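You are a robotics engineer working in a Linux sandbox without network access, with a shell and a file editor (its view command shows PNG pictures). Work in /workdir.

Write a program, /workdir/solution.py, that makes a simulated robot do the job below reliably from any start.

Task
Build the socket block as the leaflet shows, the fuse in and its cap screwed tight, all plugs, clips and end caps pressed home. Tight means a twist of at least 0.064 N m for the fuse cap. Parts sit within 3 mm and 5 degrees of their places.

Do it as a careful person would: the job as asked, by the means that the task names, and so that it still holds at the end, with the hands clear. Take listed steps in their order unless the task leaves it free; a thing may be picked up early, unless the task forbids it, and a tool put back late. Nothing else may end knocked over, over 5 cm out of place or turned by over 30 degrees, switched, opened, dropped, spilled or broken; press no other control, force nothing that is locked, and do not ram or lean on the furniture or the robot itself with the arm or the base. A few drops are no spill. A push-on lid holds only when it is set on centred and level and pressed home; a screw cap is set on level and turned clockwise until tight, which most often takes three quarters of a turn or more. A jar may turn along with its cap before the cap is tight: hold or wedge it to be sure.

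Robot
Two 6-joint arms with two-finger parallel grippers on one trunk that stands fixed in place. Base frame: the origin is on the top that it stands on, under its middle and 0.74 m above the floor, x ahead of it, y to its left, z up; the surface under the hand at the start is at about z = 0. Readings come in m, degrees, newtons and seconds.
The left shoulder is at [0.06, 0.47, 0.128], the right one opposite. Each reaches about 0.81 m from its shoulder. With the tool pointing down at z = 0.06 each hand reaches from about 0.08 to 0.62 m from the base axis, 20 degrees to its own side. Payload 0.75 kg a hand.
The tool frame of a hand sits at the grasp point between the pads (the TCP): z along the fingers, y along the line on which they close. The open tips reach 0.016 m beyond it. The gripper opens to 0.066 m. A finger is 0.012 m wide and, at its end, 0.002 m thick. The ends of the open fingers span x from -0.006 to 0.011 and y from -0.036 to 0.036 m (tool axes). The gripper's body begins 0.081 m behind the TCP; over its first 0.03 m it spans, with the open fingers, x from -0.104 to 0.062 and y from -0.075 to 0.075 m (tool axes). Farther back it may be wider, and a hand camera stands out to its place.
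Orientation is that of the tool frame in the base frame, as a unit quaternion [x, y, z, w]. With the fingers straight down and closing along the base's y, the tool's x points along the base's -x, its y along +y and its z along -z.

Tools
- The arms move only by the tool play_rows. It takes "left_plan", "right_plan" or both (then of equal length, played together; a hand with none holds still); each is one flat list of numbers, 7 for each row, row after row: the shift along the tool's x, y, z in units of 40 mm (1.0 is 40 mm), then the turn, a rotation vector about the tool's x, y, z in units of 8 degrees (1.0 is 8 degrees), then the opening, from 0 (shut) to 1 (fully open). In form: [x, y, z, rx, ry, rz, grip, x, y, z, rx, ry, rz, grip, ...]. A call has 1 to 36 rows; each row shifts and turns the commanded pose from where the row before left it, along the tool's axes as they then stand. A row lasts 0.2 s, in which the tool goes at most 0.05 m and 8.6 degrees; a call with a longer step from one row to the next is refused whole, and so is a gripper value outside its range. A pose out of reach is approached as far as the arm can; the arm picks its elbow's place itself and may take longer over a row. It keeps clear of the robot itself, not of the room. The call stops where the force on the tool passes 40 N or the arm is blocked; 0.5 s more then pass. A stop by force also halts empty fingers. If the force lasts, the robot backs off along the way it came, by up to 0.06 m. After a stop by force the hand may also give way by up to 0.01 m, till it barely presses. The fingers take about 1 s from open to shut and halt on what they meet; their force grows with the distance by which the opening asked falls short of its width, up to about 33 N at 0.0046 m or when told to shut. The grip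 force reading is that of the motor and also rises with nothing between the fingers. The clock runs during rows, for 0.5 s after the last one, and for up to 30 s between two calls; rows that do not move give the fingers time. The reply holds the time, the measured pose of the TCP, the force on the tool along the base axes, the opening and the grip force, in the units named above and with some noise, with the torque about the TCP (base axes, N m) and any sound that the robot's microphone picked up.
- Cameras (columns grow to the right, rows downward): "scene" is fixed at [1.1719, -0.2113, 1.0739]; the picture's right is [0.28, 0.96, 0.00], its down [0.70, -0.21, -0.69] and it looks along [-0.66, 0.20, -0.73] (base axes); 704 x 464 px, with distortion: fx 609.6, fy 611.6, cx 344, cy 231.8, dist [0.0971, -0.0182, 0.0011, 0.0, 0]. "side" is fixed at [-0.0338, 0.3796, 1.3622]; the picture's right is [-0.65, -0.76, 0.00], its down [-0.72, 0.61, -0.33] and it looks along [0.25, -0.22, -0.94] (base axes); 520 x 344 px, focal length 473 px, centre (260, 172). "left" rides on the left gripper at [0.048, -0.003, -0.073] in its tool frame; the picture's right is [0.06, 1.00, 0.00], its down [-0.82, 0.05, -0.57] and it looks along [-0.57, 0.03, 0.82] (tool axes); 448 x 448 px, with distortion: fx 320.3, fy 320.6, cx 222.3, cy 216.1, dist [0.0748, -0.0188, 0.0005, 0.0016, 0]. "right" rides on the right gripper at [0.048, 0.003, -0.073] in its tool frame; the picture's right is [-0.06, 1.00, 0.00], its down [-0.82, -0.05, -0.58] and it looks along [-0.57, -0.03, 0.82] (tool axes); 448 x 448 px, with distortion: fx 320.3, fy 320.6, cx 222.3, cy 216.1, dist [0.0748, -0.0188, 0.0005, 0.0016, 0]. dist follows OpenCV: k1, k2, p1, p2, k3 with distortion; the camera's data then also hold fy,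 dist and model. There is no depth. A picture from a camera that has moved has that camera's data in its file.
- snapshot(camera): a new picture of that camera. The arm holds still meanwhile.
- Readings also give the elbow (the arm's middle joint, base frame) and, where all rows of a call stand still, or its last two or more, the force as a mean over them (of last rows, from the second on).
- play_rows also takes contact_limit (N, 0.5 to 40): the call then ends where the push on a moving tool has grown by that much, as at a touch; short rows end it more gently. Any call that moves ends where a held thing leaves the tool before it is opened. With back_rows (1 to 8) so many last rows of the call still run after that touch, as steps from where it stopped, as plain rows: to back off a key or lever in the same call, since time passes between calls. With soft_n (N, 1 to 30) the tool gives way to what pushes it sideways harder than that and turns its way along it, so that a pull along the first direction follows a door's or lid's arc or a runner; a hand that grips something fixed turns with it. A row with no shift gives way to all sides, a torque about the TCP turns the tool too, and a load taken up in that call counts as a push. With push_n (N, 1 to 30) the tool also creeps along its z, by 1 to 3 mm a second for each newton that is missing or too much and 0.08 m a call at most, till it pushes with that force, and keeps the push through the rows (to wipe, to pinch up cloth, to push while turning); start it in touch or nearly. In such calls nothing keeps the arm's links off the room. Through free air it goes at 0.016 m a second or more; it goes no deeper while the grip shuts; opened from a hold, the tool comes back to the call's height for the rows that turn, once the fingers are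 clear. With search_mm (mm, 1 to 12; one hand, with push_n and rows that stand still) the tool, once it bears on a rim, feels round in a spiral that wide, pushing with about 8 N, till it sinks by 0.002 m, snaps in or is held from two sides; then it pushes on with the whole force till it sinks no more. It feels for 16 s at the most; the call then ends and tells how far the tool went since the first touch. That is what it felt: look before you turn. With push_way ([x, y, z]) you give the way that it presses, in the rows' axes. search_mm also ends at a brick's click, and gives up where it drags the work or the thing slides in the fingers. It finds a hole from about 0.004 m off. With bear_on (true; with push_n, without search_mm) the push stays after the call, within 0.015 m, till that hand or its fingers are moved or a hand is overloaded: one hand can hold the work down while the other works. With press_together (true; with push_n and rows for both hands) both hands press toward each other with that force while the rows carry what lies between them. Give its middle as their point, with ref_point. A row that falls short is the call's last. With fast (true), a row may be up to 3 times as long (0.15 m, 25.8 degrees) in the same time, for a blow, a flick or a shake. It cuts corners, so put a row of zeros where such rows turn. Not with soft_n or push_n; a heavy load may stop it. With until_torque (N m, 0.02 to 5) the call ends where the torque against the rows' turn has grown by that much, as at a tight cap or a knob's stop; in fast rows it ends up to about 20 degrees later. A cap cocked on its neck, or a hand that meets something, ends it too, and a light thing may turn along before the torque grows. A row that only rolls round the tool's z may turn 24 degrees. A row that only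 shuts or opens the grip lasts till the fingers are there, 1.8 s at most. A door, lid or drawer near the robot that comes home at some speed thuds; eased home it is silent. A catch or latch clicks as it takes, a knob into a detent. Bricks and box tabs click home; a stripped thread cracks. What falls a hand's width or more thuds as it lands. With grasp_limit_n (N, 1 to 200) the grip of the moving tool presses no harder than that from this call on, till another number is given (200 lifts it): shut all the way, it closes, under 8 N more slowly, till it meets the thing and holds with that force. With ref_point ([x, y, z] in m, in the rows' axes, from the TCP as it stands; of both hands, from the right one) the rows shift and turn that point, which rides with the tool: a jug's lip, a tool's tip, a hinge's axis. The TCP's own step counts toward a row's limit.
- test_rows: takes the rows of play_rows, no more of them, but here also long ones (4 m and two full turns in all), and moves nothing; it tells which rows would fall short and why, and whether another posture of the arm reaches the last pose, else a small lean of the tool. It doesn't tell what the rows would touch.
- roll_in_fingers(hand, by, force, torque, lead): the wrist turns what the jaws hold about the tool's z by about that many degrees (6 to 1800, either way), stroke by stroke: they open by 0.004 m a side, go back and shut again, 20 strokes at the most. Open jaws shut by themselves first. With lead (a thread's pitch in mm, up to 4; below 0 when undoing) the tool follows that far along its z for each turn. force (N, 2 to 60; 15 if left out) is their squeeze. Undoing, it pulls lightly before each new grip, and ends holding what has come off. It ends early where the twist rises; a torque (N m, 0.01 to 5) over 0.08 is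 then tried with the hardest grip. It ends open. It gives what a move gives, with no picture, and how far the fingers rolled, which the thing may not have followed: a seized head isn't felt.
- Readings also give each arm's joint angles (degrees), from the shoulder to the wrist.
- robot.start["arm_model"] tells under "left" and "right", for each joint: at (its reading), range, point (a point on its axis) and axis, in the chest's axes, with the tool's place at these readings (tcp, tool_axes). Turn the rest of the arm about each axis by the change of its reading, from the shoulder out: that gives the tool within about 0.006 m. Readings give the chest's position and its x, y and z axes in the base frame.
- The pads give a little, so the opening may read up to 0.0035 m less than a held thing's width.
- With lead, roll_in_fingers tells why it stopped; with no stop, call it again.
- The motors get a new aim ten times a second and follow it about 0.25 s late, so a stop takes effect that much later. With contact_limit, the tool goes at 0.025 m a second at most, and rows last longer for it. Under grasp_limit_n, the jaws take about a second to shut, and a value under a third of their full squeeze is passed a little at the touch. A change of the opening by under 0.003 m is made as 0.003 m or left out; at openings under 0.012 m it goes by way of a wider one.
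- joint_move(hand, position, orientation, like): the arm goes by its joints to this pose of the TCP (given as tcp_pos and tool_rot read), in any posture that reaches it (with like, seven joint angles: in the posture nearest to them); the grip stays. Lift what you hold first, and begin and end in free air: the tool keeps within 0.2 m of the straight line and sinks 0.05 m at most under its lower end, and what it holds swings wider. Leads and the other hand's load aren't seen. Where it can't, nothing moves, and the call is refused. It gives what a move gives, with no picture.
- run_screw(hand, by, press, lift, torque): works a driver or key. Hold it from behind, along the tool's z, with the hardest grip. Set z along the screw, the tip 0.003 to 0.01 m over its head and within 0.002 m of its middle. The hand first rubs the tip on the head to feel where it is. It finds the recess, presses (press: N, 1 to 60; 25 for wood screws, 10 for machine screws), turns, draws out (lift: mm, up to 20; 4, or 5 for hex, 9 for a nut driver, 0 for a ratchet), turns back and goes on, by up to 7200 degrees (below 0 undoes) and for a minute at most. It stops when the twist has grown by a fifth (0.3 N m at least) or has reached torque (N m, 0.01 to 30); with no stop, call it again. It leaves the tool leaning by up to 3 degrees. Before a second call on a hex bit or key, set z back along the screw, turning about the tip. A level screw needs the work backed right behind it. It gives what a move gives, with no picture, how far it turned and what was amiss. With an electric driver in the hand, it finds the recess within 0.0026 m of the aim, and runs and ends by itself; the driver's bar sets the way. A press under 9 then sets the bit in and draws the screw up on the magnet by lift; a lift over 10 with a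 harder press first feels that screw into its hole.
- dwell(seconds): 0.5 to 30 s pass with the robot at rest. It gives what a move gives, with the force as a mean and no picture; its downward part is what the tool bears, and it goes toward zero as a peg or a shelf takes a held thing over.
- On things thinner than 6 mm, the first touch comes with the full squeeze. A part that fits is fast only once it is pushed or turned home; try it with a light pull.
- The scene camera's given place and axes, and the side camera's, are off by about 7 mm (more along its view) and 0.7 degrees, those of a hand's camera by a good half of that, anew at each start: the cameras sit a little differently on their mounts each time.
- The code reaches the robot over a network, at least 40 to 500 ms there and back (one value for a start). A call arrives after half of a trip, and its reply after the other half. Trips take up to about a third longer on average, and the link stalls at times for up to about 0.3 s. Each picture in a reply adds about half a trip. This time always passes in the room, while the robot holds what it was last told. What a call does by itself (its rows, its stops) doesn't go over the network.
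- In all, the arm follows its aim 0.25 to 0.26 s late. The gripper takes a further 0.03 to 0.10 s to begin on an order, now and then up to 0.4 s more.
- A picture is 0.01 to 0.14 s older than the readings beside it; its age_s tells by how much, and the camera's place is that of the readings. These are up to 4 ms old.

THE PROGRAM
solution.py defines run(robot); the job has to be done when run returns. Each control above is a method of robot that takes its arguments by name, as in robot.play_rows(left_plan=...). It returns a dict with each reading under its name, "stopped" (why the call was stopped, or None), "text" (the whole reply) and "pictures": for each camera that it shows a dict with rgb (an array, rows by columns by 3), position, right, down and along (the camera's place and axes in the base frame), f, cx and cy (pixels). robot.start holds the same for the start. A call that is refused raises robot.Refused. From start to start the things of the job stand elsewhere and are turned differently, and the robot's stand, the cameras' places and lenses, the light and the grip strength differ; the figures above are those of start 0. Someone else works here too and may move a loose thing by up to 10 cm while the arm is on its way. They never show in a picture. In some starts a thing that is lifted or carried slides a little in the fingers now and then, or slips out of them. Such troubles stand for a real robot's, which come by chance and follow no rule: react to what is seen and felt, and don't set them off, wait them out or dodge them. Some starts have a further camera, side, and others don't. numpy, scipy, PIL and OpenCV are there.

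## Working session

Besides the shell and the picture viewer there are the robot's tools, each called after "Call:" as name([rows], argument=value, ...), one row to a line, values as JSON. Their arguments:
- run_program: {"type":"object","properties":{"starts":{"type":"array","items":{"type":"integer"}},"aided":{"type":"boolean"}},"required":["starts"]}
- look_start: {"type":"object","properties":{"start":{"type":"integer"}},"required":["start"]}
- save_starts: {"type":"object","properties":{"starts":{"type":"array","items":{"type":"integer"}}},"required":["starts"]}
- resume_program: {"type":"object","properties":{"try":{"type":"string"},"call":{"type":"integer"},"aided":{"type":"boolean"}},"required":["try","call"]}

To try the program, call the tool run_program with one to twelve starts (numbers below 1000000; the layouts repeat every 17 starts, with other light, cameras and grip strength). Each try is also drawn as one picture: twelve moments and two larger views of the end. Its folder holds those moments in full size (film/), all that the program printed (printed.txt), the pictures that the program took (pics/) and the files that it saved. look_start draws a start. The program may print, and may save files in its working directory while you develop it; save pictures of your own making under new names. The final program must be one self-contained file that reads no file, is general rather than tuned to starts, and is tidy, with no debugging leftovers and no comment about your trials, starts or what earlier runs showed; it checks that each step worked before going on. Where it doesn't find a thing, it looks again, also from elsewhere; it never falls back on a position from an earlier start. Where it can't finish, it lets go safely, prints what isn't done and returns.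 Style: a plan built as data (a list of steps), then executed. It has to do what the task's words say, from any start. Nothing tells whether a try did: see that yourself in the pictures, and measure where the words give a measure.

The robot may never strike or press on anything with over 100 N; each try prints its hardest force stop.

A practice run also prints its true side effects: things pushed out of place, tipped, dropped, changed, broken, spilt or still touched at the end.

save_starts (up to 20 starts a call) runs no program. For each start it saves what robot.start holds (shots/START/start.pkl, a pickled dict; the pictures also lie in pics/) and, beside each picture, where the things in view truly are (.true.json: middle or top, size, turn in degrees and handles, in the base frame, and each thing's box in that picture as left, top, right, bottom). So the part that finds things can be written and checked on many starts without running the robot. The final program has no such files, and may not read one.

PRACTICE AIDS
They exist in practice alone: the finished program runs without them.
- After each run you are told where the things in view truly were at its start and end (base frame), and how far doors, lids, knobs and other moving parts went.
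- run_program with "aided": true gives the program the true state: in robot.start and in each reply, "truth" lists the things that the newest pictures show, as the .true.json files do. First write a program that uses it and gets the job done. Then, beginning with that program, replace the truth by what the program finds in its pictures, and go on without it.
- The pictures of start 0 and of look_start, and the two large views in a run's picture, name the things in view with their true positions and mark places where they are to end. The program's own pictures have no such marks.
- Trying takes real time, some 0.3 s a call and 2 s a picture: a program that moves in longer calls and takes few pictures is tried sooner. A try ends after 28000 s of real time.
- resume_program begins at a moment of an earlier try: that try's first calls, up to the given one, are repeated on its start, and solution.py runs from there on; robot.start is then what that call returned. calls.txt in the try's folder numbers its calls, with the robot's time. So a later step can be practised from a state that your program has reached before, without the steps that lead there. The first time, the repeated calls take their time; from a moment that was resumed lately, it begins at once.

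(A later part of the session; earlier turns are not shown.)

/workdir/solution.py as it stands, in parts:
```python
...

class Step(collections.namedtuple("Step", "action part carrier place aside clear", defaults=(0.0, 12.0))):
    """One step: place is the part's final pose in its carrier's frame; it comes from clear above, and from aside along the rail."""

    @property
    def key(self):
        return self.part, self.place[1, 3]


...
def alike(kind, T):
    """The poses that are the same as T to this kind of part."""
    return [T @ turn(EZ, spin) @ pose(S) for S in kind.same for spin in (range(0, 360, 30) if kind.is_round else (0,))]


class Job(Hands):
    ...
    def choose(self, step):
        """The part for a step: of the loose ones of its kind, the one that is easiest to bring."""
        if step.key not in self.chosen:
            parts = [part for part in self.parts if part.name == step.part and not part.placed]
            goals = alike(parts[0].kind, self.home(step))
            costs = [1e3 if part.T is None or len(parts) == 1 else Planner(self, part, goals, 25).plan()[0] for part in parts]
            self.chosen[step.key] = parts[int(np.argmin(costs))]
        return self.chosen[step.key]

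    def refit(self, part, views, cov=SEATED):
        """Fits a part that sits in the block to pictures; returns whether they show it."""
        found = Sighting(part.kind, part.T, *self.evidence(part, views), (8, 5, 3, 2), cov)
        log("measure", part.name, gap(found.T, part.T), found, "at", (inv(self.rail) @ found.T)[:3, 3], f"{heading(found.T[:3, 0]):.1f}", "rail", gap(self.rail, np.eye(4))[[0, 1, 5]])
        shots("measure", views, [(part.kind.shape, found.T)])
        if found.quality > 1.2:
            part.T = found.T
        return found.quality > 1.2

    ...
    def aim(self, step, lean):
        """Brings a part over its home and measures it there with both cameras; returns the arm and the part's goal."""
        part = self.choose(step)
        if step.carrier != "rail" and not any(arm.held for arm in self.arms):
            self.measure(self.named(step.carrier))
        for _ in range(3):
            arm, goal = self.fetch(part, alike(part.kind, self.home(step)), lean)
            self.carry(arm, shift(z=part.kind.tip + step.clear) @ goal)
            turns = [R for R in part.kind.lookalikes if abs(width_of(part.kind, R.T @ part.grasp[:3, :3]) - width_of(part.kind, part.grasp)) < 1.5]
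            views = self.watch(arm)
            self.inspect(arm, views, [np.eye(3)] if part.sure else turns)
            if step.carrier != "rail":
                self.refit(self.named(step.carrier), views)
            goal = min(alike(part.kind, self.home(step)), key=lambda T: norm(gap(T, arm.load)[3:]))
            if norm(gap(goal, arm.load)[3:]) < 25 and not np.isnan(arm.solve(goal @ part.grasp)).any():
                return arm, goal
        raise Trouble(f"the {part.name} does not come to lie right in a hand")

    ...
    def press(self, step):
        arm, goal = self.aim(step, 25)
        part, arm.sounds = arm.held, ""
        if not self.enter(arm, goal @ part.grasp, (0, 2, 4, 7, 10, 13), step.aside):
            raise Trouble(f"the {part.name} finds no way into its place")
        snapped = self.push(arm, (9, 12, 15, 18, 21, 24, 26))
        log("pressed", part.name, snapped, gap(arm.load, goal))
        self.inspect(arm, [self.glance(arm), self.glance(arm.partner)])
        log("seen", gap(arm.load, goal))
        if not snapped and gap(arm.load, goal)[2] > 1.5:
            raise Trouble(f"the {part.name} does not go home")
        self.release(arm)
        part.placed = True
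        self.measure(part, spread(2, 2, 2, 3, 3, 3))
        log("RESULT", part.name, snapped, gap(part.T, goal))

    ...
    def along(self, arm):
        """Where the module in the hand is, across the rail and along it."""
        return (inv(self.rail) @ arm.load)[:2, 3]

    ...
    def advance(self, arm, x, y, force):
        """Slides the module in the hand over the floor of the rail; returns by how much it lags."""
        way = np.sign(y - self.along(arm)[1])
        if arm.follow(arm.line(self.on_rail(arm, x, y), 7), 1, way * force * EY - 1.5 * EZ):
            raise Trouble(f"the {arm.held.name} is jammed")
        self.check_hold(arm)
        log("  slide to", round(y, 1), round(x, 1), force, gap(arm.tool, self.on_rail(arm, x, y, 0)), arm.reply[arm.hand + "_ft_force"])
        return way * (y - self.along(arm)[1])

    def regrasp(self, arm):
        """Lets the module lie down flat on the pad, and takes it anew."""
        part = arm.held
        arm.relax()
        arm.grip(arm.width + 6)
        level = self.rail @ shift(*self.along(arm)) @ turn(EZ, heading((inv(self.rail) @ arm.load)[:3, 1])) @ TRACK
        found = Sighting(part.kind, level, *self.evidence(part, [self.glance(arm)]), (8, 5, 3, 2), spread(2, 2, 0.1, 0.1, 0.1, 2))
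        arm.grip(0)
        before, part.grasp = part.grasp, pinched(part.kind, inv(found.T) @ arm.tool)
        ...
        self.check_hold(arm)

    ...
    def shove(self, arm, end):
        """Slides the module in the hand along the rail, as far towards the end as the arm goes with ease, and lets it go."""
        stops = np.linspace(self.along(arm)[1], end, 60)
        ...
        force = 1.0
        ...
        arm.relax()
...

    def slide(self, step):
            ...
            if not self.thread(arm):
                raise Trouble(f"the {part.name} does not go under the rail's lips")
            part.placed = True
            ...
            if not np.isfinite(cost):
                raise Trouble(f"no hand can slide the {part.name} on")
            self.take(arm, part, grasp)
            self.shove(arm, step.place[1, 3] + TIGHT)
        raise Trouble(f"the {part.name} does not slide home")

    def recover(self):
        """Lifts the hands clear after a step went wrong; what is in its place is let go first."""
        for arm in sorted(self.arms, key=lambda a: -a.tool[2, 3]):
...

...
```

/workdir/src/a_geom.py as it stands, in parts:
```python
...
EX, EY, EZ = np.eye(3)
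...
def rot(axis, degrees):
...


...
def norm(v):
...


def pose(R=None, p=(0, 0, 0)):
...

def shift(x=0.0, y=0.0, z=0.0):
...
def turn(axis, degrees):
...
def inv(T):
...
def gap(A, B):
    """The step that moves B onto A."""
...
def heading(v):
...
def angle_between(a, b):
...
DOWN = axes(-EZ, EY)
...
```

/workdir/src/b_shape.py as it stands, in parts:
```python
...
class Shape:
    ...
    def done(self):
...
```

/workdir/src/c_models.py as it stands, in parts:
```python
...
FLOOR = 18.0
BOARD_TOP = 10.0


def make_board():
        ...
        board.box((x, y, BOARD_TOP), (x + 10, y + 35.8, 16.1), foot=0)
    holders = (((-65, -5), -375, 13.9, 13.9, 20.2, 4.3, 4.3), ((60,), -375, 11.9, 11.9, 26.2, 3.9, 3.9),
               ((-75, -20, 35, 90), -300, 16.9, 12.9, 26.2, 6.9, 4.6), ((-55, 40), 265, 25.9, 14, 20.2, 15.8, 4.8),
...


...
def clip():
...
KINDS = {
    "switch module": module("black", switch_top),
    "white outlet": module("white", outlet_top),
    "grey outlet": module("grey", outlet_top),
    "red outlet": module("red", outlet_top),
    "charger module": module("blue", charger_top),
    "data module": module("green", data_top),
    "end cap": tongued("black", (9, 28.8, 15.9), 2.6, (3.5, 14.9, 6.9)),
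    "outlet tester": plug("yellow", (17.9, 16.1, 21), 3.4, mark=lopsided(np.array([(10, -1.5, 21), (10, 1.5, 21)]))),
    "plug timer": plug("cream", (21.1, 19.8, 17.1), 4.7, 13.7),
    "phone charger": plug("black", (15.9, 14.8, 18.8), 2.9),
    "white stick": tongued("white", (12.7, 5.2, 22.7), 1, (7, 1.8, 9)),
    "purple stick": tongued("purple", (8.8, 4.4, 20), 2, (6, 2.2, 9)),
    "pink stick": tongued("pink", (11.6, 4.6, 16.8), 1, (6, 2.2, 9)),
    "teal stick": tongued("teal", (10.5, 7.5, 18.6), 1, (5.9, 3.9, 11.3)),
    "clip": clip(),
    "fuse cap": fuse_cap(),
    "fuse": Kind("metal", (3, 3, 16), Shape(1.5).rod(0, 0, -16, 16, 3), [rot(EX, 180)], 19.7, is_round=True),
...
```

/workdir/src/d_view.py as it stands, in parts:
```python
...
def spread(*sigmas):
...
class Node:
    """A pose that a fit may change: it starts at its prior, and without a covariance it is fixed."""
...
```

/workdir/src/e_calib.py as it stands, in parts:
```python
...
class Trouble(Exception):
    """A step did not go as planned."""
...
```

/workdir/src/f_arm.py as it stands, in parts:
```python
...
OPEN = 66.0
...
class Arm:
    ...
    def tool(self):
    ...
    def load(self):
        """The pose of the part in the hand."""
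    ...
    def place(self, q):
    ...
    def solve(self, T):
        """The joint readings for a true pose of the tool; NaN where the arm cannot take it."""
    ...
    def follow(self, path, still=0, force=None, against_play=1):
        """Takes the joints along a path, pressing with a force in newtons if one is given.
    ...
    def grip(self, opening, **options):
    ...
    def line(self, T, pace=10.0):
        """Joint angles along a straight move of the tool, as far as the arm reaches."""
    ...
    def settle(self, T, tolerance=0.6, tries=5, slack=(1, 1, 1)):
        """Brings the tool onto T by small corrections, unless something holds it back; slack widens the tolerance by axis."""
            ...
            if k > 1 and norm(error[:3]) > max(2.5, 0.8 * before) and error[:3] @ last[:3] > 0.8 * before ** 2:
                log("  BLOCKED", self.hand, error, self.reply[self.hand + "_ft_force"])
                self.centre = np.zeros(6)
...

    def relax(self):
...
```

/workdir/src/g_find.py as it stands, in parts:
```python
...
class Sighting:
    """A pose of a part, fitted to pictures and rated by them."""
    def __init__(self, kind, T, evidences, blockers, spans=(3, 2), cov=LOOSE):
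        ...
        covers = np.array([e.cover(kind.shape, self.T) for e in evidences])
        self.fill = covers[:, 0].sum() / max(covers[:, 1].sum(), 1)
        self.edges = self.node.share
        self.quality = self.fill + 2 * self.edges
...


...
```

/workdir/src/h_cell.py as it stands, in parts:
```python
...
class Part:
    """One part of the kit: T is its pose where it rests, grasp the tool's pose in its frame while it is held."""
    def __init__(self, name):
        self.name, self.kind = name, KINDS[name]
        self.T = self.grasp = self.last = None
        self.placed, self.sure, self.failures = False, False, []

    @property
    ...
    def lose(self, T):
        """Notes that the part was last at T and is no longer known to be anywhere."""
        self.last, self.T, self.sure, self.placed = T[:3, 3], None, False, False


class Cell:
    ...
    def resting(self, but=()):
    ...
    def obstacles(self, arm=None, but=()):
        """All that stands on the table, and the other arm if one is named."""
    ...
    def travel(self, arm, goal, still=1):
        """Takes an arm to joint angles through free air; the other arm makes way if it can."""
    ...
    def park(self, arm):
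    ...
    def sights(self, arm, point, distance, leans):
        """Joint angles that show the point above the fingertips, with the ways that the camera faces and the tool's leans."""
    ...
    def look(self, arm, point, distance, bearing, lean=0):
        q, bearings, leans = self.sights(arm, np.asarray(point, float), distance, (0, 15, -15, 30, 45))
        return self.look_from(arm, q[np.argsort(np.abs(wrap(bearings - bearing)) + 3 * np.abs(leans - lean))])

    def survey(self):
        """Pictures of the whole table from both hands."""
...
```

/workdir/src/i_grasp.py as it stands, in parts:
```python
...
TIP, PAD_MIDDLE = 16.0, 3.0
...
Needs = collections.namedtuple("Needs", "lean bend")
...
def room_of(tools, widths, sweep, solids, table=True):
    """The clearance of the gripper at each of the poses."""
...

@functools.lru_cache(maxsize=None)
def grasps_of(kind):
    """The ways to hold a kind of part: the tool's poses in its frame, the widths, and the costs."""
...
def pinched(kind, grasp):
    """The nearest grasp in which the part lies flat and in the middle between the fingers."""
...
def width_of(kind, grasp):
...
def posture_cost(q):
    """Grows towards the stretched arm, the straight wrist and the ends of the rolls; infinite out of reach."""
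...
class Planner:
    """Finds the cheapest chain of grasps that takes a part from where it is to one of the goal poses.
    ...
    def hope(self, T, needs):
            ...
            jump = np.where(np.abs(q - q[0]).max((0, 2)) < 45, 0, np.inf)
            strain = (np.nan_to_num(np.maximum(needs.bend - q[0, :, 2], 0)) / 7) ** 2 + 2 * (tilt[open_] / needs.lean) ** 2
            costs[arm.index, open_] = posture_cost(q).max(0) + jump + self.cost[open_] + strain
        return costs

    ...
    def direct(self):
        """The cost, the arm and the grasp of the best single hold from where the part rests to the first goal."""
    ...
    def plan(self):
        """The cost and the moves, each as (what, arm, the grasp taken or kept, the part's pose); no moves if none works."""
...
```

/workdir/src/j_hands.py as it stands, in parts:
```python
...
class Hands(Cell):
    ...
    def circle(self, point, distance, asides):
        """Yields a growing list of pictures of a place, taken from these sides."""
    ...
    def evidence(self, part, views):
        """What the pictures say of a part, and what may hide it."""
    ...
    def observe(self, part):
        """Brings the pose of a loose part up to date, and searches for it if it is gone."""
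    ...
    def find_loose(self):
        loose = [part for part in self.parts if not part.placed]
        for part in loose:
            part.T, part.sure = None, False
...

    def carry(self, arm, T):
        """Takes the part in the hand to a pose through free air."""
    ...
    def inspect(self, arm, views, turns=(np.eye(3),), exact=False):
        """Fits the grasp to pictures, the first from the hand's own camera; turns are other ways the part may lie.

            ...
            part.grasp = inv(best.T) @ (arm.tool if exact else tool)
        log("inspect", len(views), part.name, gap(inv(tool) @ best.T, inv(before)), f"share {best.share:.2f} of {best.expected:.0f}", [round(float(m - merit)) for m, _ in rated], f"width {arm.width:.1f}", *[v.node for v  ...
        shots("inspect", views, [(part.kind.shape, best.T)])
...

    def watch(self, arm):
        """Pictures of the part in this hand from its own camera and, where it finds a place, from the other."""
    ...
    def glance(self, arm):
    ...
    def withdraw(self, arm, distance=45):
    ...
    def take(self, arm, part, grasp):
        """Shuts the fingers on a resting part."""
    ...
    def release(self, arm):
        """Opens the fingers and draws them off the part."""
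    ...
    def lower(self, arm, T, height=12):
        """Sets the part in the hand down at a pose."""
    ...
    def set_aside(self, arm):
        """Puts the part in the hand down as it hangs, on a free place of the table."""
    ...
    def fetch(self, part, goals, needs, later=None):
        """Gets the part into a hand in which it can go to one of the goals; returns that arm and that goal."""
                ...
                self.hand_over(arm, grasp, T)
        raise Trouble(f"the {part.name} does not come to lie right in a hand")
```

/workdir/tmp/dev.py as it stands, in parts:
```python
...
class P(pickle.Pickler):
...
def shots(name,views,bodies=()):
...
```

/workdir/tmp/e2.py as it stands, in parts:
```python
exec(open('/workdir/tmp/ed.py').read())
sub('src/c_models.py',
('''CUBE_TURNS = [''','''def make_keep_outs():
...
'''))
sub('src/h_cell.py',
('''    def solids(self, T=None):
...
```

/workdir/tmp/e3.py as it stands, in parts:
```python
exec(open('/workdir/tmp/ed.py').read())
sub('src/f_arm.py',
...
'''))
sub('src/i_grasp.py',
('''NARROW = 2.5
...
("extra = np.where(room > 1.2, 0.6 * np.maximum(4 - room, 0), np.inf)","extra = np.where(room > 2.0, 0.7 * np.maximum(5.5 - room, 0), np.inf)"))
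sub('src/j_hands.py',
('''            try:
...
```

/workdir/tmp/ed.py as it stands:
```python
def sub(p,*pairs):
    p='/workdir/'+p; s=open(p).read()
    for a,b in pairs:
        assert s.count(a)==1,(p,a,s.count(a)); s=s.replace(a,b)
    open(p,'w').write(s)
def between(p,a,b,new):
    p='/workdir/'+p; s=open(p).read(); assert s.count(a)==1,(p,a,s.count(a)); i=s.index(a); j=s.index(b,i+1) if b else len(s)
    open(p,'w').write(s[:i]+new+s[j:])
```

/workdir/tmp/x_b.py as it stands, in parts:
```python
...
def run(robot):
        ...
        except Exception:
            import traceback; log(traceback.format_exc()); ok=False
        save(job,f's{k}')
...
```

```bash
cd /workdir; cat > tmp/e4.py <<'E'
exec(open('/workdir/tmp/ed.py').read())
sub('src/h_cell.py',
('''        self.T = self.grasp = self.last = None
        self.placed, self.sure, self.failures = False, False, []
''','''        self.T = self.grasp = self.last = self.carrier = None
        self.sure = self.placed = self.snapped = self.fast = False
        self.failures = []
'''),
('''        self.last, self.T, self.sure, self.placed = T[:3, 3], None, False, False
''','''        self.last, self.T = T[:3, 3], None
        self.sure = self.placed = self.snapped = self.fast = False
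'''),
('''        q, bearings, leans = self.sights(arm, np.asarray''','''        arm.opening = OPEN
        q, bearings, leans = self.sights(arm, np.asarray'''))
sub('src/g_find.py',
('''        self.fill = covers[:, 0].sum() / max(covers[:, 1].sum(), 1)
''','''        self.fill = 0.4 if kind.colour == "metal" else covers[:, 0].sum() / max(covers[:, 1].sum(), 1)
'''))
sub('src/j_hands.py',
('''        loose = [part for part in self.parts if not part.placed]
''','''        loose = [part for part in self.parts if not part.placed and part.name != "fuse"]
'''))
sub('src/i_grasp.py',
('''@functools.lru_cache(maxsize=None)
def meeting_places''','''def strain(q, needs):
    """The cost of working with a stretched arm."""
    return (np.nan_to_num(np.maximum(needs.bend - q[..., 2], 0)) / 7) ** 2


@functools.lru_cache(maxsize=None)
def meeting_places'''),
('''            strain = (np.nan_to_num(np.maximum(needs.bend - q[0, :, 2], 0)) / 7) ** 2 + 2 * (tilt[open_] / needs.lean) ** 2
            costs[arm.index, open_] = posture_cost(q).max(0) + jump + self.cost[open_] + strain
''','''            unfit = strain(q[0], needs) + 2 * (tilt[open_] / needs.lean) ** 2
            costs[arm.index, open_] = posture_cost(q).max(0) + jump + self.cost[open_] + unfit
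'''))
E
python3 tmp/e4.py; cat > src/k_job.py <<'E'


# ---------------------------------------------------------------- the job

NEEDS = {"press": Needs(8, 58), "slide": Needs(25, 52), "drop": Needs(45, 30), "screw": Needs(4, 40)}


class Step(collections.namedtuple("Step", "action part carrier place aside clear", defaults=(0.0, 12.0))):
    """One step: place is the part's final pose in its carrier's frame; it comes from clear above, and from aside along the rail."""

    @property
    def key(self):
        return self.part, self.place[1, 3]


def seat(x, y, z, yaw):
    return shift(x, y, z) @ turn(EZ, yaw)


MODULES = ("switch module", "white outlet", "grey outlet", "red outlet", "charger module", "data module")
PLAN = [
    Step("press", "end cap", "rail", seat(0, 160.3, 33.9, 90), 2.5, 14),
    *(Step("slide", name, "rail", seat(0, 126 - 50 * k, 38, -90)) for k, name in enumerate(MODULES)),
    Step("press", "end cap", "rail", seat(0, -160.3, 33.9, 90), -2.5, 14),
    Step("drop", "fuse", "switch module", seat(10.2, 0, 21.5, 0)),
    Step("screw", "fuse cap", "switch module", seat(10.2, 0, 30, 0)),
    Step("press", "clip", "rail", seat(47, 75, 27.9, 90)),
    Step("press", "clip", "rail", seat(47, -75, 27.9, 90)),
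    Step("press", "outlet tester", "white outlet", seat(0, 0, 41, 90)),
    Step("press", "plug timer", "grey outlet", seat(0, 0, 37.1, 90)),
    Step("press", "phone charger", "red outlet", seat(0, 0, 38.8, 90)),
    Step("press", "purple stick", "charger module", seat(-12, 0, 40, 90)),
    Step("press", "pink stick", "charger module", seat(12, 0, 36.8, 90)),
    Step("press", "teal stick", "data module", seat(-12, 0, 38.6, 90)),
    Step("press", "white stick", "data module", seat(12, 0, 42.7, 90)),
]
# The parts, in the order in which they are easiest to tell from one another.
KIT = ("red outlet", "charger module", "data module", "outlet tester", "switch module", "white outlet", "grey outlet", "plug timer", "end cap",
       "end cap", "phone charger", "teal stick", "pink stick", "purple stick", "white stick", "clip", "clip", "fuse cap", "fuse")
TRACK, MOUTH = seat(0, 0, 38, -90), -175.1
ON_TRACK, IN_SEAT = spread(1.0, 2.0, 0.3, 0.3, 0.3, 1.2), spread(1.5, 1.5, 2.5, 2, 2, 2)
MISSES = np.stack(np.meshgrid(np.arange(-4, 4.1, 0.2), np.arange(-4, 4.1, 0.2), indexing="ij"), -1)
WIGGLE = np.array([(0, 0, 0, 1.5 * np.cos(a), 0.6 * np.sin(a), 1.5 * np.sin(a)) for a in np.arange(8) * np.pi / 2] + [np.zeros(6)])


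def alike(kind, T):
    """The poses that are the same as T to this kind of part."""
    return [T @ turn(EZ, spin) @ pose(S) for S in kind.same for spin in (range(0, 360, 30) if kind.is_round else (0,))]


def nearest(kind, T, other):
    """The pose that is the same as T to this kind of part, and turned most like another."""
    T = min(alike(kind, T), key=lambda A: norm(gap(A, other)[3:]))
    return T @ turn(EZ, heading((inv(T) @ other)[:3, 0])) if kind.is_round else T


class Job(Hands):
    """The steps of the leaflet. Each action looks how far its step has got, and does what is left."""

    def __init__(self, robot):
        super().__init__(robot)
        self.parts = [Part(name) for name in KIT]
        self.named("fuse").T = shift(*FUSE_HOLDER, BOARD_TOP + 18)
        self.chosen, self.excused = {}, 0

    def named(self, name):
        return next((part for part in self.parts if part.name == name), None)

    def home(self, step):
        return (self.rail if step.carrier == "rail" else self.named(step.carrier).T) @ step.place

    def choose(self, step):
        """The part for a step: of the loose ones of its kind, the one that is easiest to bring."""
        if step.key not in self.chosen:
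            parts = [part for part in self.parts if part.name == step.part and part not in self.chosen.values()]
            goals = alike(parts[0].kind, self.home(step))
            costs = [1e3 if part.T is None or len(parts) == 1 else Planner(self, part, goals, NEEDS[step.action]).plan()[0] for part in parts]
            self.chosen[step.key] = parts[int(np.argmin(costs))]
            self.chosen[step.key].carrier = self.named(step.carrier)
        return self.chosen[step.key]

    def error(self, step):
        """How far a step's part is from its home: across, in height, and in turn; and the whole step to it."""
        part = self.choose(step)
        error = gap(part.T, nearest(part.kind, self.home(step), part.T))
        return norm(error[:2]), error[2], norm(error[3:]), error

    def recall(self, step):
        """The step's part; one that was lost is searched for, and may turn out to be in its place."""
        part = self.choose(step)
        if part.T is None and self.holder(part) is None:
            self.observe(part)
            across, height, turned, error = self.error(step)
            if part.kind.stands:
                part.placed = abs(error[0]) < 3.5 and abs(height) < 3 and turned < 8 and MOUTH < part.T[1, 3] < 135
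            else:
                part.placed = across < 3.5 and height < 0.65 * part.kind.tip and turned < 12
        return part

    def refit(self, part, views):
        """Fits a part that sits in the block to pictures; returns whether they show it."""
        if part.kind.stands:
            cov, starts = ON_TRACK, [self.rail @ shift(y=(inv(self.rail) @ part.T)[1, 3] + y) @ TRACK for y in (0, -3.5, 3.5, -7, 7)]
        else:
            cov, starts = IN_SEAT, [shift(0, y, z) @ part.T for y, z in ((0, 0), (0, 4), (0, -4), (3, 0), (-3, 0))]
        evidences, blockers = self.evidence(part, views)
        found = max((Sighting(part.kind, T, evidences, blockers, (6, 4, 3, 2), cov).node for T in starts), key=lambda n: n.support - 0.4 * n.expected)
        log("measure", part.name, gap(found.T, part.T), f"edges {found.share:.2f}/{found.expected:.0f}", "at", (inv(self.rail) @ found.T)[:3, 3], f"{heading(found.T[:3, 0]):.1f}", "rail", gap(self.rail, np.eye(4))[[0, 1, 5]])
        shots("measure", views, [(part.kind.shape, found.T)])
        if found.share < 0.62:
            return False
        change = found.T @ inv(part.T)
        for other in self.resting():
            if other is part or other.placed and other.carrier is part:
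                other.T = change @ other.T
        return True

    def measure(self, part):
        """Looks at a part that sits in the block, from more sides if need be; returns whether it is there."""
        for views in self.circle(part.T[:3, 3], 190, (-50, 50, 0, 110)):
            if len(views) > 1 and self.refit(part, views):
                return True
        return False

    def check(self, step):
        """Measures how far a placed part is from its home, and raises if it is not there."""
        part = self.choose(step)
        if not self.measure(part):
            part.lose(part.T)
            raise Trouble(f"the {part.name} is not in its place")
        log("RESULT", part.name, part.snapped, self.error(step)[3])
        return self.error(step)

    def aim(self, step):
        """Brings a part over its home and measures it there with both cameras; returns the arm and the part's goal."""
        part = self.choose(step)
        if part.carrier and self.holder(part) is None:
            self.measure(part.carrier)
        for _ in range(3):
            arm, goal = self.fetch(part, alike(part.kind, self.home(step)), NEEDS[step.action])
            self.carry(arm, shift(z=part.kind.tip + step.clear) @ goal)
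            turns = [R for R in part.kind.lookalikes if abs(width_of(part.kind, R.T @ part.grasp[:3, :3]) - width_of(part.kind, part.grasp)) < 1.5]
            views = self.watch(arm)
            self.inspect(arm, views, [np.eye(3)] if part.sure else turns, exact=True)
            if part.carrier:
                self.refit(part.carrier, views)
            goal = nearest(part.kind, self.home(step), arm.load)
            if norm(gap(goal, arm.load)[3:]) < 25 and not np.isnan(arm.solve(goal @ part.grasp)).any():
                return arm, goal
        raise Trouble(f"the {part.name} does not come to lie right in a hand")

    def enter(self, arm, T, forces, aside=0.0):
        """Feels for the opening over the tool's pose T, and raises if there is none; the part comes down from aside."""
        chance, part, snaps = np.exp(-0.5 * (MISSES ** 2).sum(-1) / 0.8 ** 2), arm.held, arm.sounds["snap"]
        depth = part.kind.tip
        arm.follow(arm.line(shift(0, aside, gap(arm.tool, T)[2]) @ T, 10))
        arm.follow(arm.line(shift(0, aside, depth + 3) @ T, 10))
        for _ in range(10):
            best = np.unravel_index(cv2.GaussianBlur(chance, (0, 0), 3).argmax(), chance.shape)
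            rim = shift(*MISSES[best], depth) @ T
            if not arm.settle(shift(z=1.8) @ rim, 0.4, 6, (1, 1, 3)):
                break
            log("  hover", MISSES[best], gap(arm.tool, shift(z=depth) @ T))
            for force in forces:
                arm.follow([arm.solve(shift(z=min(gap(arm.tool, rim)[2], 0.5) - 1.5) @ rim)], force=-force * EZ)
                error = gap(arm.tool, shift(z=depth) @ T)
                log("  feel", force, error, arm.reply[arm.hand + "_ft_force"])
                if error[2] < -max(2.8, 0.3 * depth) or arm.sounds["snap"] > snaps:
                    return
                if force >= 7 and error[2] > -1.5:
                    break
            chance *= 1 - 0.85 * np.exp(-0.5 * ((MISSES - error[:2]) ** 2).sum(-1) / 0.6 ** 2)
            arm.follow(arm.line(shift(z=2.5 - error[2]) @ arm.tool), force=np.zeros(3))
        part.sure = False
        raise Trouble(f"the {part.name} finds no way into its place")

    def push(self, arm, T, snaps):
        """Presses straight down to the tool's pose T, harder wherever it sticks, until more than these snaps are heard."""
        T, force, relief = pose(T, (*arm.tool[:2, 3], T[2, 3])), 13.0, np.zeros(3)
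        for _ in range(16):
            before = gap(arm.tool, T)
            if arm.sounds["snap"] > snaps or force > 37 or before[2] < -3 or norm(before[:2]) > 4:
                break
            q = arm.solve(shift(z=before[2]) @ T)
            if arm.follow(q + WIGGLE if force > 26 else [q], 1, relief - force * EZ, np.array([1, 0, 0, 1, 1, 1])):
                break
            felt = self.calibration.base[:3, :3] @ arm.reply[arm.hand + "_ft_force"]
            log("  push", force, gap(arm.tool, T), felt, relief[:2], f"bend {q[2]:.0f}")
            relief += 0.6 * felt * (1, 1, 0) * (norm(felt) > 29) * np.clip(1 - 6 / norm(felt[:2]), 0, 1)
            force += 3.3 * (before[2] - gap(arm.tool, T)[2] < 2)
        arm.relax()
        return arm.sounds["snap"] > snaps

    def tamp(self, step):
        """Presses a part that stands in its place home with the shut fingertips; returns whether it snapped."""
        part = self.choose(step)
        top = part.T[:3, 3] + part.kind.shape.hi[:, 2].max() * EZ
        tools = np.array([pose(rot(EZ, yaw) @ DOWN, top) @ shift(-PAD_MIDDLE, 0, -TIP) for yaw in range(0, 360, 15)])
        ends = shift(z=-max(self.error(step)[1], 0)) @ tools
        room = room_of(ends, np.zeros(len(ends)), 0.0, self.obstacles(but=[part]))
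        q = np.array([arm.solve(shift(z=20) @ tools) for arm in self.arms])
        cost = posture_cost(q) + strain(q, NEEDS["press"]) + np.where(room > 0.5, 0.5 * np.maximum(6 - room, 0), np.inf)
        if not np.isfinite(cost.min()):
            raise Trouble(f"no hand can press the {part.name} home")
        a, k = np.unravel_index(cost.argmin(), cost.shape)
        arm, snaps = self.arms[a], self.arms[a].sounds["snap"]
        self.park(arm.partner)
        arm.grip(0)
        self.travel(arm, q[a, k], 2)
        self.glance(arm)
        arm.follow(arm.line(shift(z=3) @ tools[k]))
        arm.settle(shift(z=2) @ tools[k], 0.5, 5, (1, 1, 3))
        arm.follow(arm.line(shift(z=-0.5) @ tools[k]), force=-3 * EZ)
        log("tamp", part.name, arm.hand, gap(arm.tool, tools[k]))
        snapped = self.push(arm, ends[k], snaps)
        part.T = shift(z=min(gap(arm.tool, tools[k])[2], 0)) @ part.T
        self.withdraw(arm)
        return snapped

    def press(self, step):
        part = self.recall(step)
        if not part.placed:
            arm, goal = self.aim(step)
            snaps = arm.sounds["snap"]
            self.enter(arm, goal @ part.grasp, (0, 2, 4, 7, 10, 13), step.aside)
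            part.snapped = part.fast = self.push(arm, goal @ part.grasp, snaps)
            log("pressed", part.name, part.snapped, gap(arm.load, goal))
            if not part.snapped:
                self.inspect(arm, [self.glance(a) for a in (arm, arm.partner) if not a.parked], exact=True)
                log("seen", gap(arm.load, goal))
                if gap(arm.load, goal)[2] > 0.72 * part.kind.tip or norm(gap(arm.load, goal)[:2]) > 5:
                    raise Trouble(f"the {part.name} does not go in")
            part.placed = True
            self.release(arm)
        for _ in range(3):
            across, height, turned, _ = self.check(step)
            if part.carrier and across > 2 and self.measure(part.carrier):
                across, height, turned, _ = self.check(step)
            if across > 4 or turned > 15:
                break
            if part.fast and height < 2.2:
                return
            part.snapped |= self.tamp(step)
            part.fast = part.snapped or self.error(step)[1] < 1.2
        part.placed = part.snapped = part.fast = False
        raise Trouble(f"the {part.name} does not go home")

    def drop(self, step):
        part = self.recall(step)
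        if not part.placed:
            arm, goal = self.aim(step)
            T = goal @ part.grasp
            self.enter(arm, T, (0, 1, 2, 3))
            for force in (1, 2, 3, 4):
                if gap(arm.tool, T)[2] > 2:
                    arm.follow(arm.line(T, 4), force=-force * EZ)
                log("  sink", force, gap(arm.tool, T))
            part.placed = True
            self.release(arm)
            part.T = shift(z=-3) @ goal
        self.check(step)

    def screw(self, step):
        raise NotImplementedError

    def along(self, arm):
        """Where the module in the hand is, across the rail and along it."""
        return (inv(self.rail) @ arm.load)[:2, 3]

    def on_rail(self, arm, x, y, z=-0.5):
        return self.rail @ shift(x, y, z) @ TRACK @ arm.held.grasp

    def advance(self, arm, x, y, force):
        """Slides the module in the hand over the floor of the rail; returns by how much it lags."""
        way = np.sign(y - self.along(arm)[1])
        stopped = arm.follow(arm.line(self.on_rail(arm, x, y), 7), 1, way * force * EY - 1.5 * EZ)
        log("  slide to", round(y, 1), round(x, 1), force, gap(arm.tool, self.on_rail(arm, x, y, 0)), arm.reply[arm.hand + "_ft_force"])
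        if stopped or gap(arm.tool, self.on_rail(arm, x, y, 0))[2] > 4:
            raise Trouble(f"the {arm.held.name} is jammed")
        return way * (y - self.along(arm)[1])

    def regrasp(self, arm):
        """Lets the module lie down flat on the pad, and takes it anew."""
        part = arm.held
        arm.relax()
        arm.grip(arm.width + 6)
        level = self.rail @ shift(*self.along(arm)) @ turn(EZ, heading((inv(self.rail) @ arm.load)[:3, 1])) @ TRACK
        found = Sighting(part.kind, level, *self.evidence(part, [self.glance(arm)]), (8, 5, 3, 2), spread(2, 2, 0.1, 0.1, 0.1, 2))
        arm.grip(0)
        before, part.grasp = part.grasp, pinched(part.kind, inv(found.T) @ arm.tool)
        log("regrasp", found, gap(inv(part.grasp), inv(before)), f"width {arm.width:.1f}", "rail", gap(self.rail, np.eye(4))[[0, 1, 5]], f"bend {arm.q[2]:.0f}")

    def thread(self, arm):
        """Feels for the way under the rail's lips, and raises if there is none."""
        offsets, part = MISSES[:, 0, 0], arm.held
        chance = np.exp(-0.5 * (offsets / 0.8) ** 2)
        for _ in range(10):
            x = offsets[np.convolve(chance, np.hanning(9), "same").argmax()]
            arm.follow(arm.line(self.on_rail(arm, x, MOUTH - 3.5, 2)))
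            arm.settle(self.on_rail(arm, x, MOUTH - 3.5, 1.5), 0.35, 6, (1, 3, 3))
            for force in (0.5, 2, 3):
                if gap(arm.tool, self.on_rail(arm, x, MOUTH, 0))[2] > 0.3:
                    arm.follow(arm.line(self.on_rail(arm, x, MOUTH - 3, -1)), force=-force * EZ)
            tried = self.along(arm)[0]
            log("  on pad", round(x, 1), gap(arm.tool, self.on_rail(arm, 0, MOUTH, 0)))
            if self.advance(arm, x, MOUTH + 6, 0.5) < 4.5 and self.advance(arm, x, MOUTH + 11, 1) < 5:
                return
            chance *= 1 - 0.85 * np.exp(-0.5 * ((offsets - tried) / 0.45) ** 2)
            self.advance(arm, self.along(arm)[0], MOUTH - 4, 0.5)
        part.placed = self.along(arm)[1] > MOUTH
        self.release(arm)
        raise Trouble(f"the {part.name} does not go under the rail's lips")

    def shove(self, arm, end):
        """Slides the module in the hand along the rail, as far towards the end as the arm goes with ease, and lets it go."""
        stops = np.linspace(self.along(arm)[1], end, 60)
        tools = np.array([self.on_rail(arm, 0, y) for y in stops])
        bends = np.nan_to_num(arm.solve(np.array([tools, tools @ shift(z=-30)]))[..., 2]).min(0)
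        end = end if bends.min() > min(28, bends[0] - 2) else stops[np.cumsum(bends < min(34, bends[0] - 1)) == 0][-1]
        force = 1.0
        while force < 4.3 and self.along(arm)[1] < end - 0.8:
            here = self.along(arm)[1]
            lag = self.advance(arm, 0, min(end, here + 25), force)
            force += 0.7 * (lag > 3.5 or end - here < 4.5)
        arm.relax()
        self.release(arm)

    def slide(self, step):
        part, end = self.recall(step), step.place[1, 3]
        for _ in range(6):
            if part.placed:
                lag = -self.check(step)[3][1]
                if lag < 1.7:
                    return
                ahead = shift(y=min(lag, 60)) @ part.T
                cost, arm, grasp = Planner(self, part, [ahead], NEEDS["slide"], self.home(step)).direct()
                log("direct", cost, arm.hand)
                if not np.isfinite(cost):
                    raise Trouble(f"no hand can slide the {part.name} on")
                self.take(arm, part, grasp)
            else:
                arm, entry = self.fetch(part, [self.rail @ shift(y=MOUTH - 9) @ TRACK], NEEDS["slide"], self.home(step))
                self.lower(arm, entry)
                part.placed = True
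                self.regrasp(arm)
            if self.along(arm)[1] < MOUTH + 1:
                self.thread(arm)
            self.shove(arm, end)
        raise Trouble(f"the {part.name} does not slide home")

    def recover(self):
        """Lifts the hands clear after a step went wrong; what is in its place is let go first."""
        for arm in sorted(self.arms, key=lambda a: -a.tool[2, 3]):
            if arm.held is not None and arm.held.placed:
                self.release(arm)
            elif not arm.parked and arm.tool[2, 3] < 130:
                arm.follow(arm.line(shift(z=30) @ arm.tool, 6), force=np.zeros(3))

    def perform(self, step):
        """Tries a step until it is done; returns what stands in its way if it cannot be."""
        failures, trouble = 0, None
        for _ in range(20):
            try:
                if trouble:
                    self.recover()
                    holder = self.holder(self.choose(step))
                    if holder and failures in (3, 5):
                        self.set_aside(holder)
                getattr(self, step.action)(step)
                return None
            except (Trouble, ValueError, self.robot.Refused) as caught:
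                log("TROUBLE", repr(caught), "" if isinstance(caught, Trouble) else __import__("traceback").format_exc())
                trouble = caught
                failures += not isinstance(caught, Slip)
            if failures == 7:
                break
        return trouble

    def popped(self):
        """How many more parts have been heard to come out than to snap back in."""
        sounds = self.arms[0].sounds
        return sum(part.snapped for part in self.parts) - (sounds["snap"] - sounds["pop"]) - self.excused

    def mend(self, done):
        """Presses parts home again after one was heard to come out, the likeliest first."""
        pressed = [step for step in done[::-1] if step.action == "press"]
        for step in sorted(pressed, key=lambda s: s is not done[-1] and s.part != "end cap"):
            if self.popped() > 0:
                log("MEND", step.part, self.popped())
                self.choose(step).fast = False
                self.perform(step)
        self.excused += self.popped()
E
python3 - <<'E'
exec(open('/workdir/tmp/ed.py').read())
sub('src/c_models.py',("BOARD_TOP = 10.0\n","BOARD_TOP = 10.0\nFUSE_HOLDER = (60, -375)\n"),("((60,), -375, 11.9,","(FUSE_HOLDER[:1], FUSE_HOLDER[1], 11.9,"))
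E
cat > tmp/p1.py <<'E'
exec(open("/workdir/tmp/data.py").read())
log=shots=note=lambda *a,**k:None
res={**pickle.load(open('tmp/seedA.pkl','rb')),**pickle.load(open('tmp/seedB.pkl','rb'))}
def offline(s):
    d=pickle.load(open(f'/workdir/runs/01{0 if s<6 else 1}_start{s}/survey.pkl','rb'))
    class R: start=d['start']
    global find_base,find_mount
    find_base=lambda v:d['base']; find_mount=lambda v,g,w:Node(g)
    cell=Job(R); cell.calibration.state=d['state']
    for a,m in zip(cell.arms,d['mounts']): a.mount=m
    for n,T,_,_ in res[s]: next(p for p in cell.parts if p.name==n and p.T is None).T=T
    return cell
if __name__=='__main__':
  for s in map(int,sys.argv[1:]):
    cell=offline(s); line=[]; t=time.time()
    for st in PLAN:
        p=cell.choose(st); n=p.name; home=cell.home(st)
        goals,later=([shift(y=MOUTH-9)@TRACK],home) if st.action=='slide' else (alike(p.kind,home),None)
        c,moves=Planner(cell,p,goals,NEEDS[st.action],later).plan(); p.T=home; p.placed=True
        line.append(n.split()[0][:3]+(n.split()[-1][:1])+f'={c:.0f}:'+''.join({'pick':a.hand[0].upper(),'put':'_','pass':'>','fit':'!'}[w]+(f'{angle_between((T@G)[:3,2],-EZ):.0f}' if w=='fit' and angle_between((T@G)[:3,2],-EZ)>5 else '')+(f'b{a.solve(T@G)[2]:.0f}' if w=='fit' and a.solve(T@G)[2]<50 else '') for w,a,G,T in moves))
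    print(s,f'{time.time()-t:.0f}s',' '.join(line),flush=True)
E
export OMP_NUM_THREADS=1; python3 tmp/p1.py 0 1 2 3 4 5 6 7 > tmp/p1a.txt 2>&1 & python3 tmp/p1.py 8 9 10 11 12 13 14 15 16 > tmp/p1b.txt 2>&1; wait; cat tmp/p1a.txt tmp/p1b.txt
```

```text
0 11s endc=11:L_R>! swim=3:R!15 whio=4:L_R! greo=1:R! redo=4:L_R! cham=1:R! datm=4:L_R! endc=18:L>_L>! fusf=9:R>! fusc=8:R>! clic=8:R>! clic=15:R_L>! outt=8:L!15 plut=9:L_R>! phoc=10:L>!b49 purs=0:R! pins=0:R! teas=12:R_L>! whis=0:R!
1 9s endc=11:L_R>! swim=3:R!15 whio=4:L_R! greo=1:R! redo=5:L_R! cham=4:R_R! datm=4:L_R! endc=16:L>_L>! fusf=9:R>! fusc=4:R_L! clic=13:R_R>! clic=inf: outt=inf: plut=9:L_R>! phoc=10:L_R>!b47 purs=0:R! pins=0:R! teas=16:R>>! whis=0:R!
2 9s endc=12:L_R>! swim=4:L_R! whio=4:L_R! greo=1:R! redo=1:R! cham=1:R! datm=4:L_R! endc=11:L>! fusf=9:R>! fusc=7:R>! clic=11:R>! clic=inf: outt=7:L_R>! plut=9:L_R>! phoc=11:L_R>!b50 purs=0:R! pins=0:R! teas=14:R>>! whis=0:R!
3 8s endc=11:L_R>! swim=4:R!15 whio=4:L_R! greo=2:R! redo=4:L_R! cham=1:R! datm=4:L_R! endc=10:L>! fusf=9:R>! fusc=4:R_L! clic=14:R_R>! clic=15:R_L>! outt=0:L! plut=8:L_R>! phoc=9:L_R>! purs=0:R! pins=0:R! teas=11:R_L>! whis=0:R!
4 12s endc=11:L_R>! swim=1:R! whio=4:L_R! greo=1:R! redo=5:L_R! cham=1:R! datm=4:L_R! endc=16:L_L>! fusf=9:R>! fusc=10:R>! clic=23:R>_R>! clic=inf: outt=7:L_R>! plut=8:L>!b50 phoc=8:L>! purs=0:R! pins=0:R! teas=inf: whis=0:R!
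5 9s endc=11:L_R>! swim=3:R!15 whio=4:L_R! greo=1:R! redo=5:L_R! cham=1:R! datm=4:L_R! endc=16:L_L>! fusf=9:R>! fusc=7:R>! clic=14:R_R>! clic=inf: outt=7:L_R>! plut=10:L_R>! phoc=8:L_R>! purs=0:R! pins=0:R! teas=11:R_L>! whis=0:R!
6 14s endc=11:L_R>! swim=5:L_R! whio=4:L_R! greo=3:R!15 redo=4:L_R! cham=1:R! datm=4:L_R! endc=inf: fusf=9:R>! fusc=7:R>! clic=9:R>! clic=23:R_R>!b45 outt=7:L_R>! plut=9:L_R>! phoc=inf: purs=8:R!15 pins=2:R!b48 teas=12:R_L>! whis=0:R!
7 9s endc=0:L! swim=2:R! whio=4:L_R! greo=1:R! redo=5:L_R! cham=1:R! datm=4:L_R! endc=10:L>! fusf=9:R>! fusc=8:R>! clic=9:R>! clic=12:R_L>! outt=inf: plut=9:L>!b47 phoc=4:L>! purs=0:R! pins=0:R! teas=0:R! whis=0:R!
8 11s endc=11:L_R>! swim=2:R! whio=4:L_R! greo=1:R! redo=5:L_R! cham=1:R! datm=4:L_R! endc=8:L>! fusf=9:R>! fusc=8:R>! clic=9:R>! clic=inf: outt=10:L_R>! plut=8:L>! phoc=5:L>! purs=0:R! pins=0:R! teas=12:R>>! whis=0:R!
9 12s endc=11:L_R>! swim=2:R!15 whio=4:L_R! greo=1:R! redo=4:L_R! cham=1:R! datm=4:L_R! endc=12:L>! fusf=9:R>! fusc=8:R>! clic=8:R>! clic=19:R>>! outt=inf: plut=9:L_R>! phoc=9:L_R>! purs=0:R! pins=0:R! teas=11:R_L>! whis=0:R!
10 9s endc=0:L! swim=5:R_R! whio=4:L_R! greo=2:R! redo=4:L_R! cham=1:R! datm=4:L_R! endc=9:L>! fusf=9:R>! fusc=4:R_L! clic=9:R>! clic=12:R_L>! outt=10:L_R>! plut=9:L_R>! phoc=9:L_R>! purs=0:R! pins=0:R! teas=13:R_L>! whis=0:R!
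11 8s endc=0:L! swim=1:R! whio=4:L_R! greo=1:R! redo=4:L_R! cham=1:R! datm=4:L_R! endc=10:L>! fusf=9:R>! fusc=4:R_L! clic=13:R_R>! clic=inf: outt=10:L_R>! plut=9:L_R>! phoc=12:L_R>!b49 purs=0:R! pins=0:R! teas=13:R>>! whis=0:R!
12 8s endc=11:L_R>! swim=6:R_R! whio=4:L_R! greo=1:R! redo=4:L_R! cham=1:R! datm=4:L_R! endc=9:L>! fusf=9:R>! fusc=9:R>! clic=13:R_R>! clic=inf: outt=inf: plut=9:L_R>! phoc=10:L_R>!b48 purs=0:R! pins=0:R! teas=14:R>>! whis=0:R!
13 8s endc=11:L_R>! swim=5:L_R! whio=4:L_R! greo=3:R!15 redo=4:L_R! cham=1:R! datm=4:L_R! endc=inf: fusf=9:R>! fusc=4:R_L! clic=10:R>! clic=18:R_R>!b44 outt=16:L>>! plut=9:L_R>! phoc=8:L_R>! purs=8:R!15 pins=2:R!b49 teas=13:R_L>! whis=0:R!
14 9s endc=12:L_R>! swim=3:R!15 whio=4:L_R! greo=1:R! redo=4:L_R! cham=1:R! datm=4:L_R! endc=inf: fusf=9:R>! fusc=4:R_L! clic=8:R>! clic=13:R_L>! outt=inf: plut=9:L_R>! phoc=9:L_R>! purs=0:R! pins=0:R! teas=13:R_L>! whis=0:R!
15 10s endc=11:L_R>! swim=3:R!15 whio=4:L_R! greo=1:R! redo=5:L_R! cham=1:R! datm=4:L_R! endc=11:L>! fusf=9:R>! fusc=4:R_L! clic=9:R>! clic=13:R_L>! outt=1:L! plut=9:L_R>! phoc=inf: purs=0:R! pins=0:R! teas=14:R>>! whis=0:R!
16 10s endc=12:L>>! swim=3:R!15 whio=4:L_R! greo=1:R! redo=4:L_R! cham=1:R! datm=4:L_R! endc=9:L>! fusf=9:R>! fusc=9:R>! clic=8:R>! clic=15:R_L>! outt=inf: plut=0:L! phoc=9:L_R>! purs=0:R! pins=0:R! teas=19:R>_L>! whis=0:R!
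```

```bash
cd /workdir; cat > tmp/p2.py <<'E'
use_=open('/workdir/tmp/p1.py').read().split("if __name__")[0]; exec(use_)
import collections
C=collections.Counter()
_m=meeting
def meeting(*a):
    r=_m(*a); C['meet',r is not None]+=1; return r
_c=Planner.chain
def ch(s): C['chain']+=1; r=_c(s); s.lastc=r; return r
Planner.chain=ch
for s,k in ((1,11),(1,12),(6,7),(6,14),(4,17),(7,12),(15,14),(2,11)):
    cell=offline(s)
    for st in PLAN[:k]:
        p=cell.choose(st); p.T=cell.home(st); p.placed=True
    st=PLAN[k]; p=cell.choose(st); C.clear(); P=Planner(cell,p,alike(p.kind,cell.home(st)),NEEDS[st.action]); c,m=P.plan()
    print(s,p.name,c,dict(C),P.lastc[0],p.T[:3,3],'up',p.T[2,:3],'start holds',np.isfinite(P.costs[-1]).sum(1),'goal holds',np.isfinite(P.costs[P.goals]).sum((0,2)),len(P.T))
E
OMP_NUM_THREADS=1 python3 tmp/p2.py
```

```text
1 clip inf {'chain': 1} inf [-134.85 -420.21    9.  ] up [1. 0. 0.] start holds [0 0] goal holds [ 58 128] 420
1 outlet tester inf {'chain': 1} inf [-41.79 312.09  26.1 ] up [-0.  1. -0.] start holds [0 0] goal holds [73 12] 304
6 end cap inf {'chain': 1} inf [-140.14  264.36    9.01] up [1. 0. 0.] start holds [0 0] goal holds [ 42 154] 348
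6 phone charger inf {'chain': 1} inf [ 68.88 363.43  25.63] up [ 0.05  1.   -0.03] start holds [0 0] goal holds [72 16] 304
4 teal stick inf {'chain': 1} inf [  -2.4  -431.56   16.83] up [-0.21  0.91  0.35] start holds [0 0] goal holds [ 26 154] 392
7 outlet tester inf {'chain': 1} inf [-170.19  271.86   16.1 ] up [-0.  1. -0.] start holds [0 0] goal holds [68 16] 304
15 phone charger inf {'chain': 1} inf [ 42.37 314.14  24.81] up [0. 1. 0.] start holds [0 0] goal holds [64 56] 304
2 clip inf {'chain': 1} inf [-130.1  -428.47    8.99] up [1. 0. 0.] start holds [0 0] goal holds [ 58 128] 420
```

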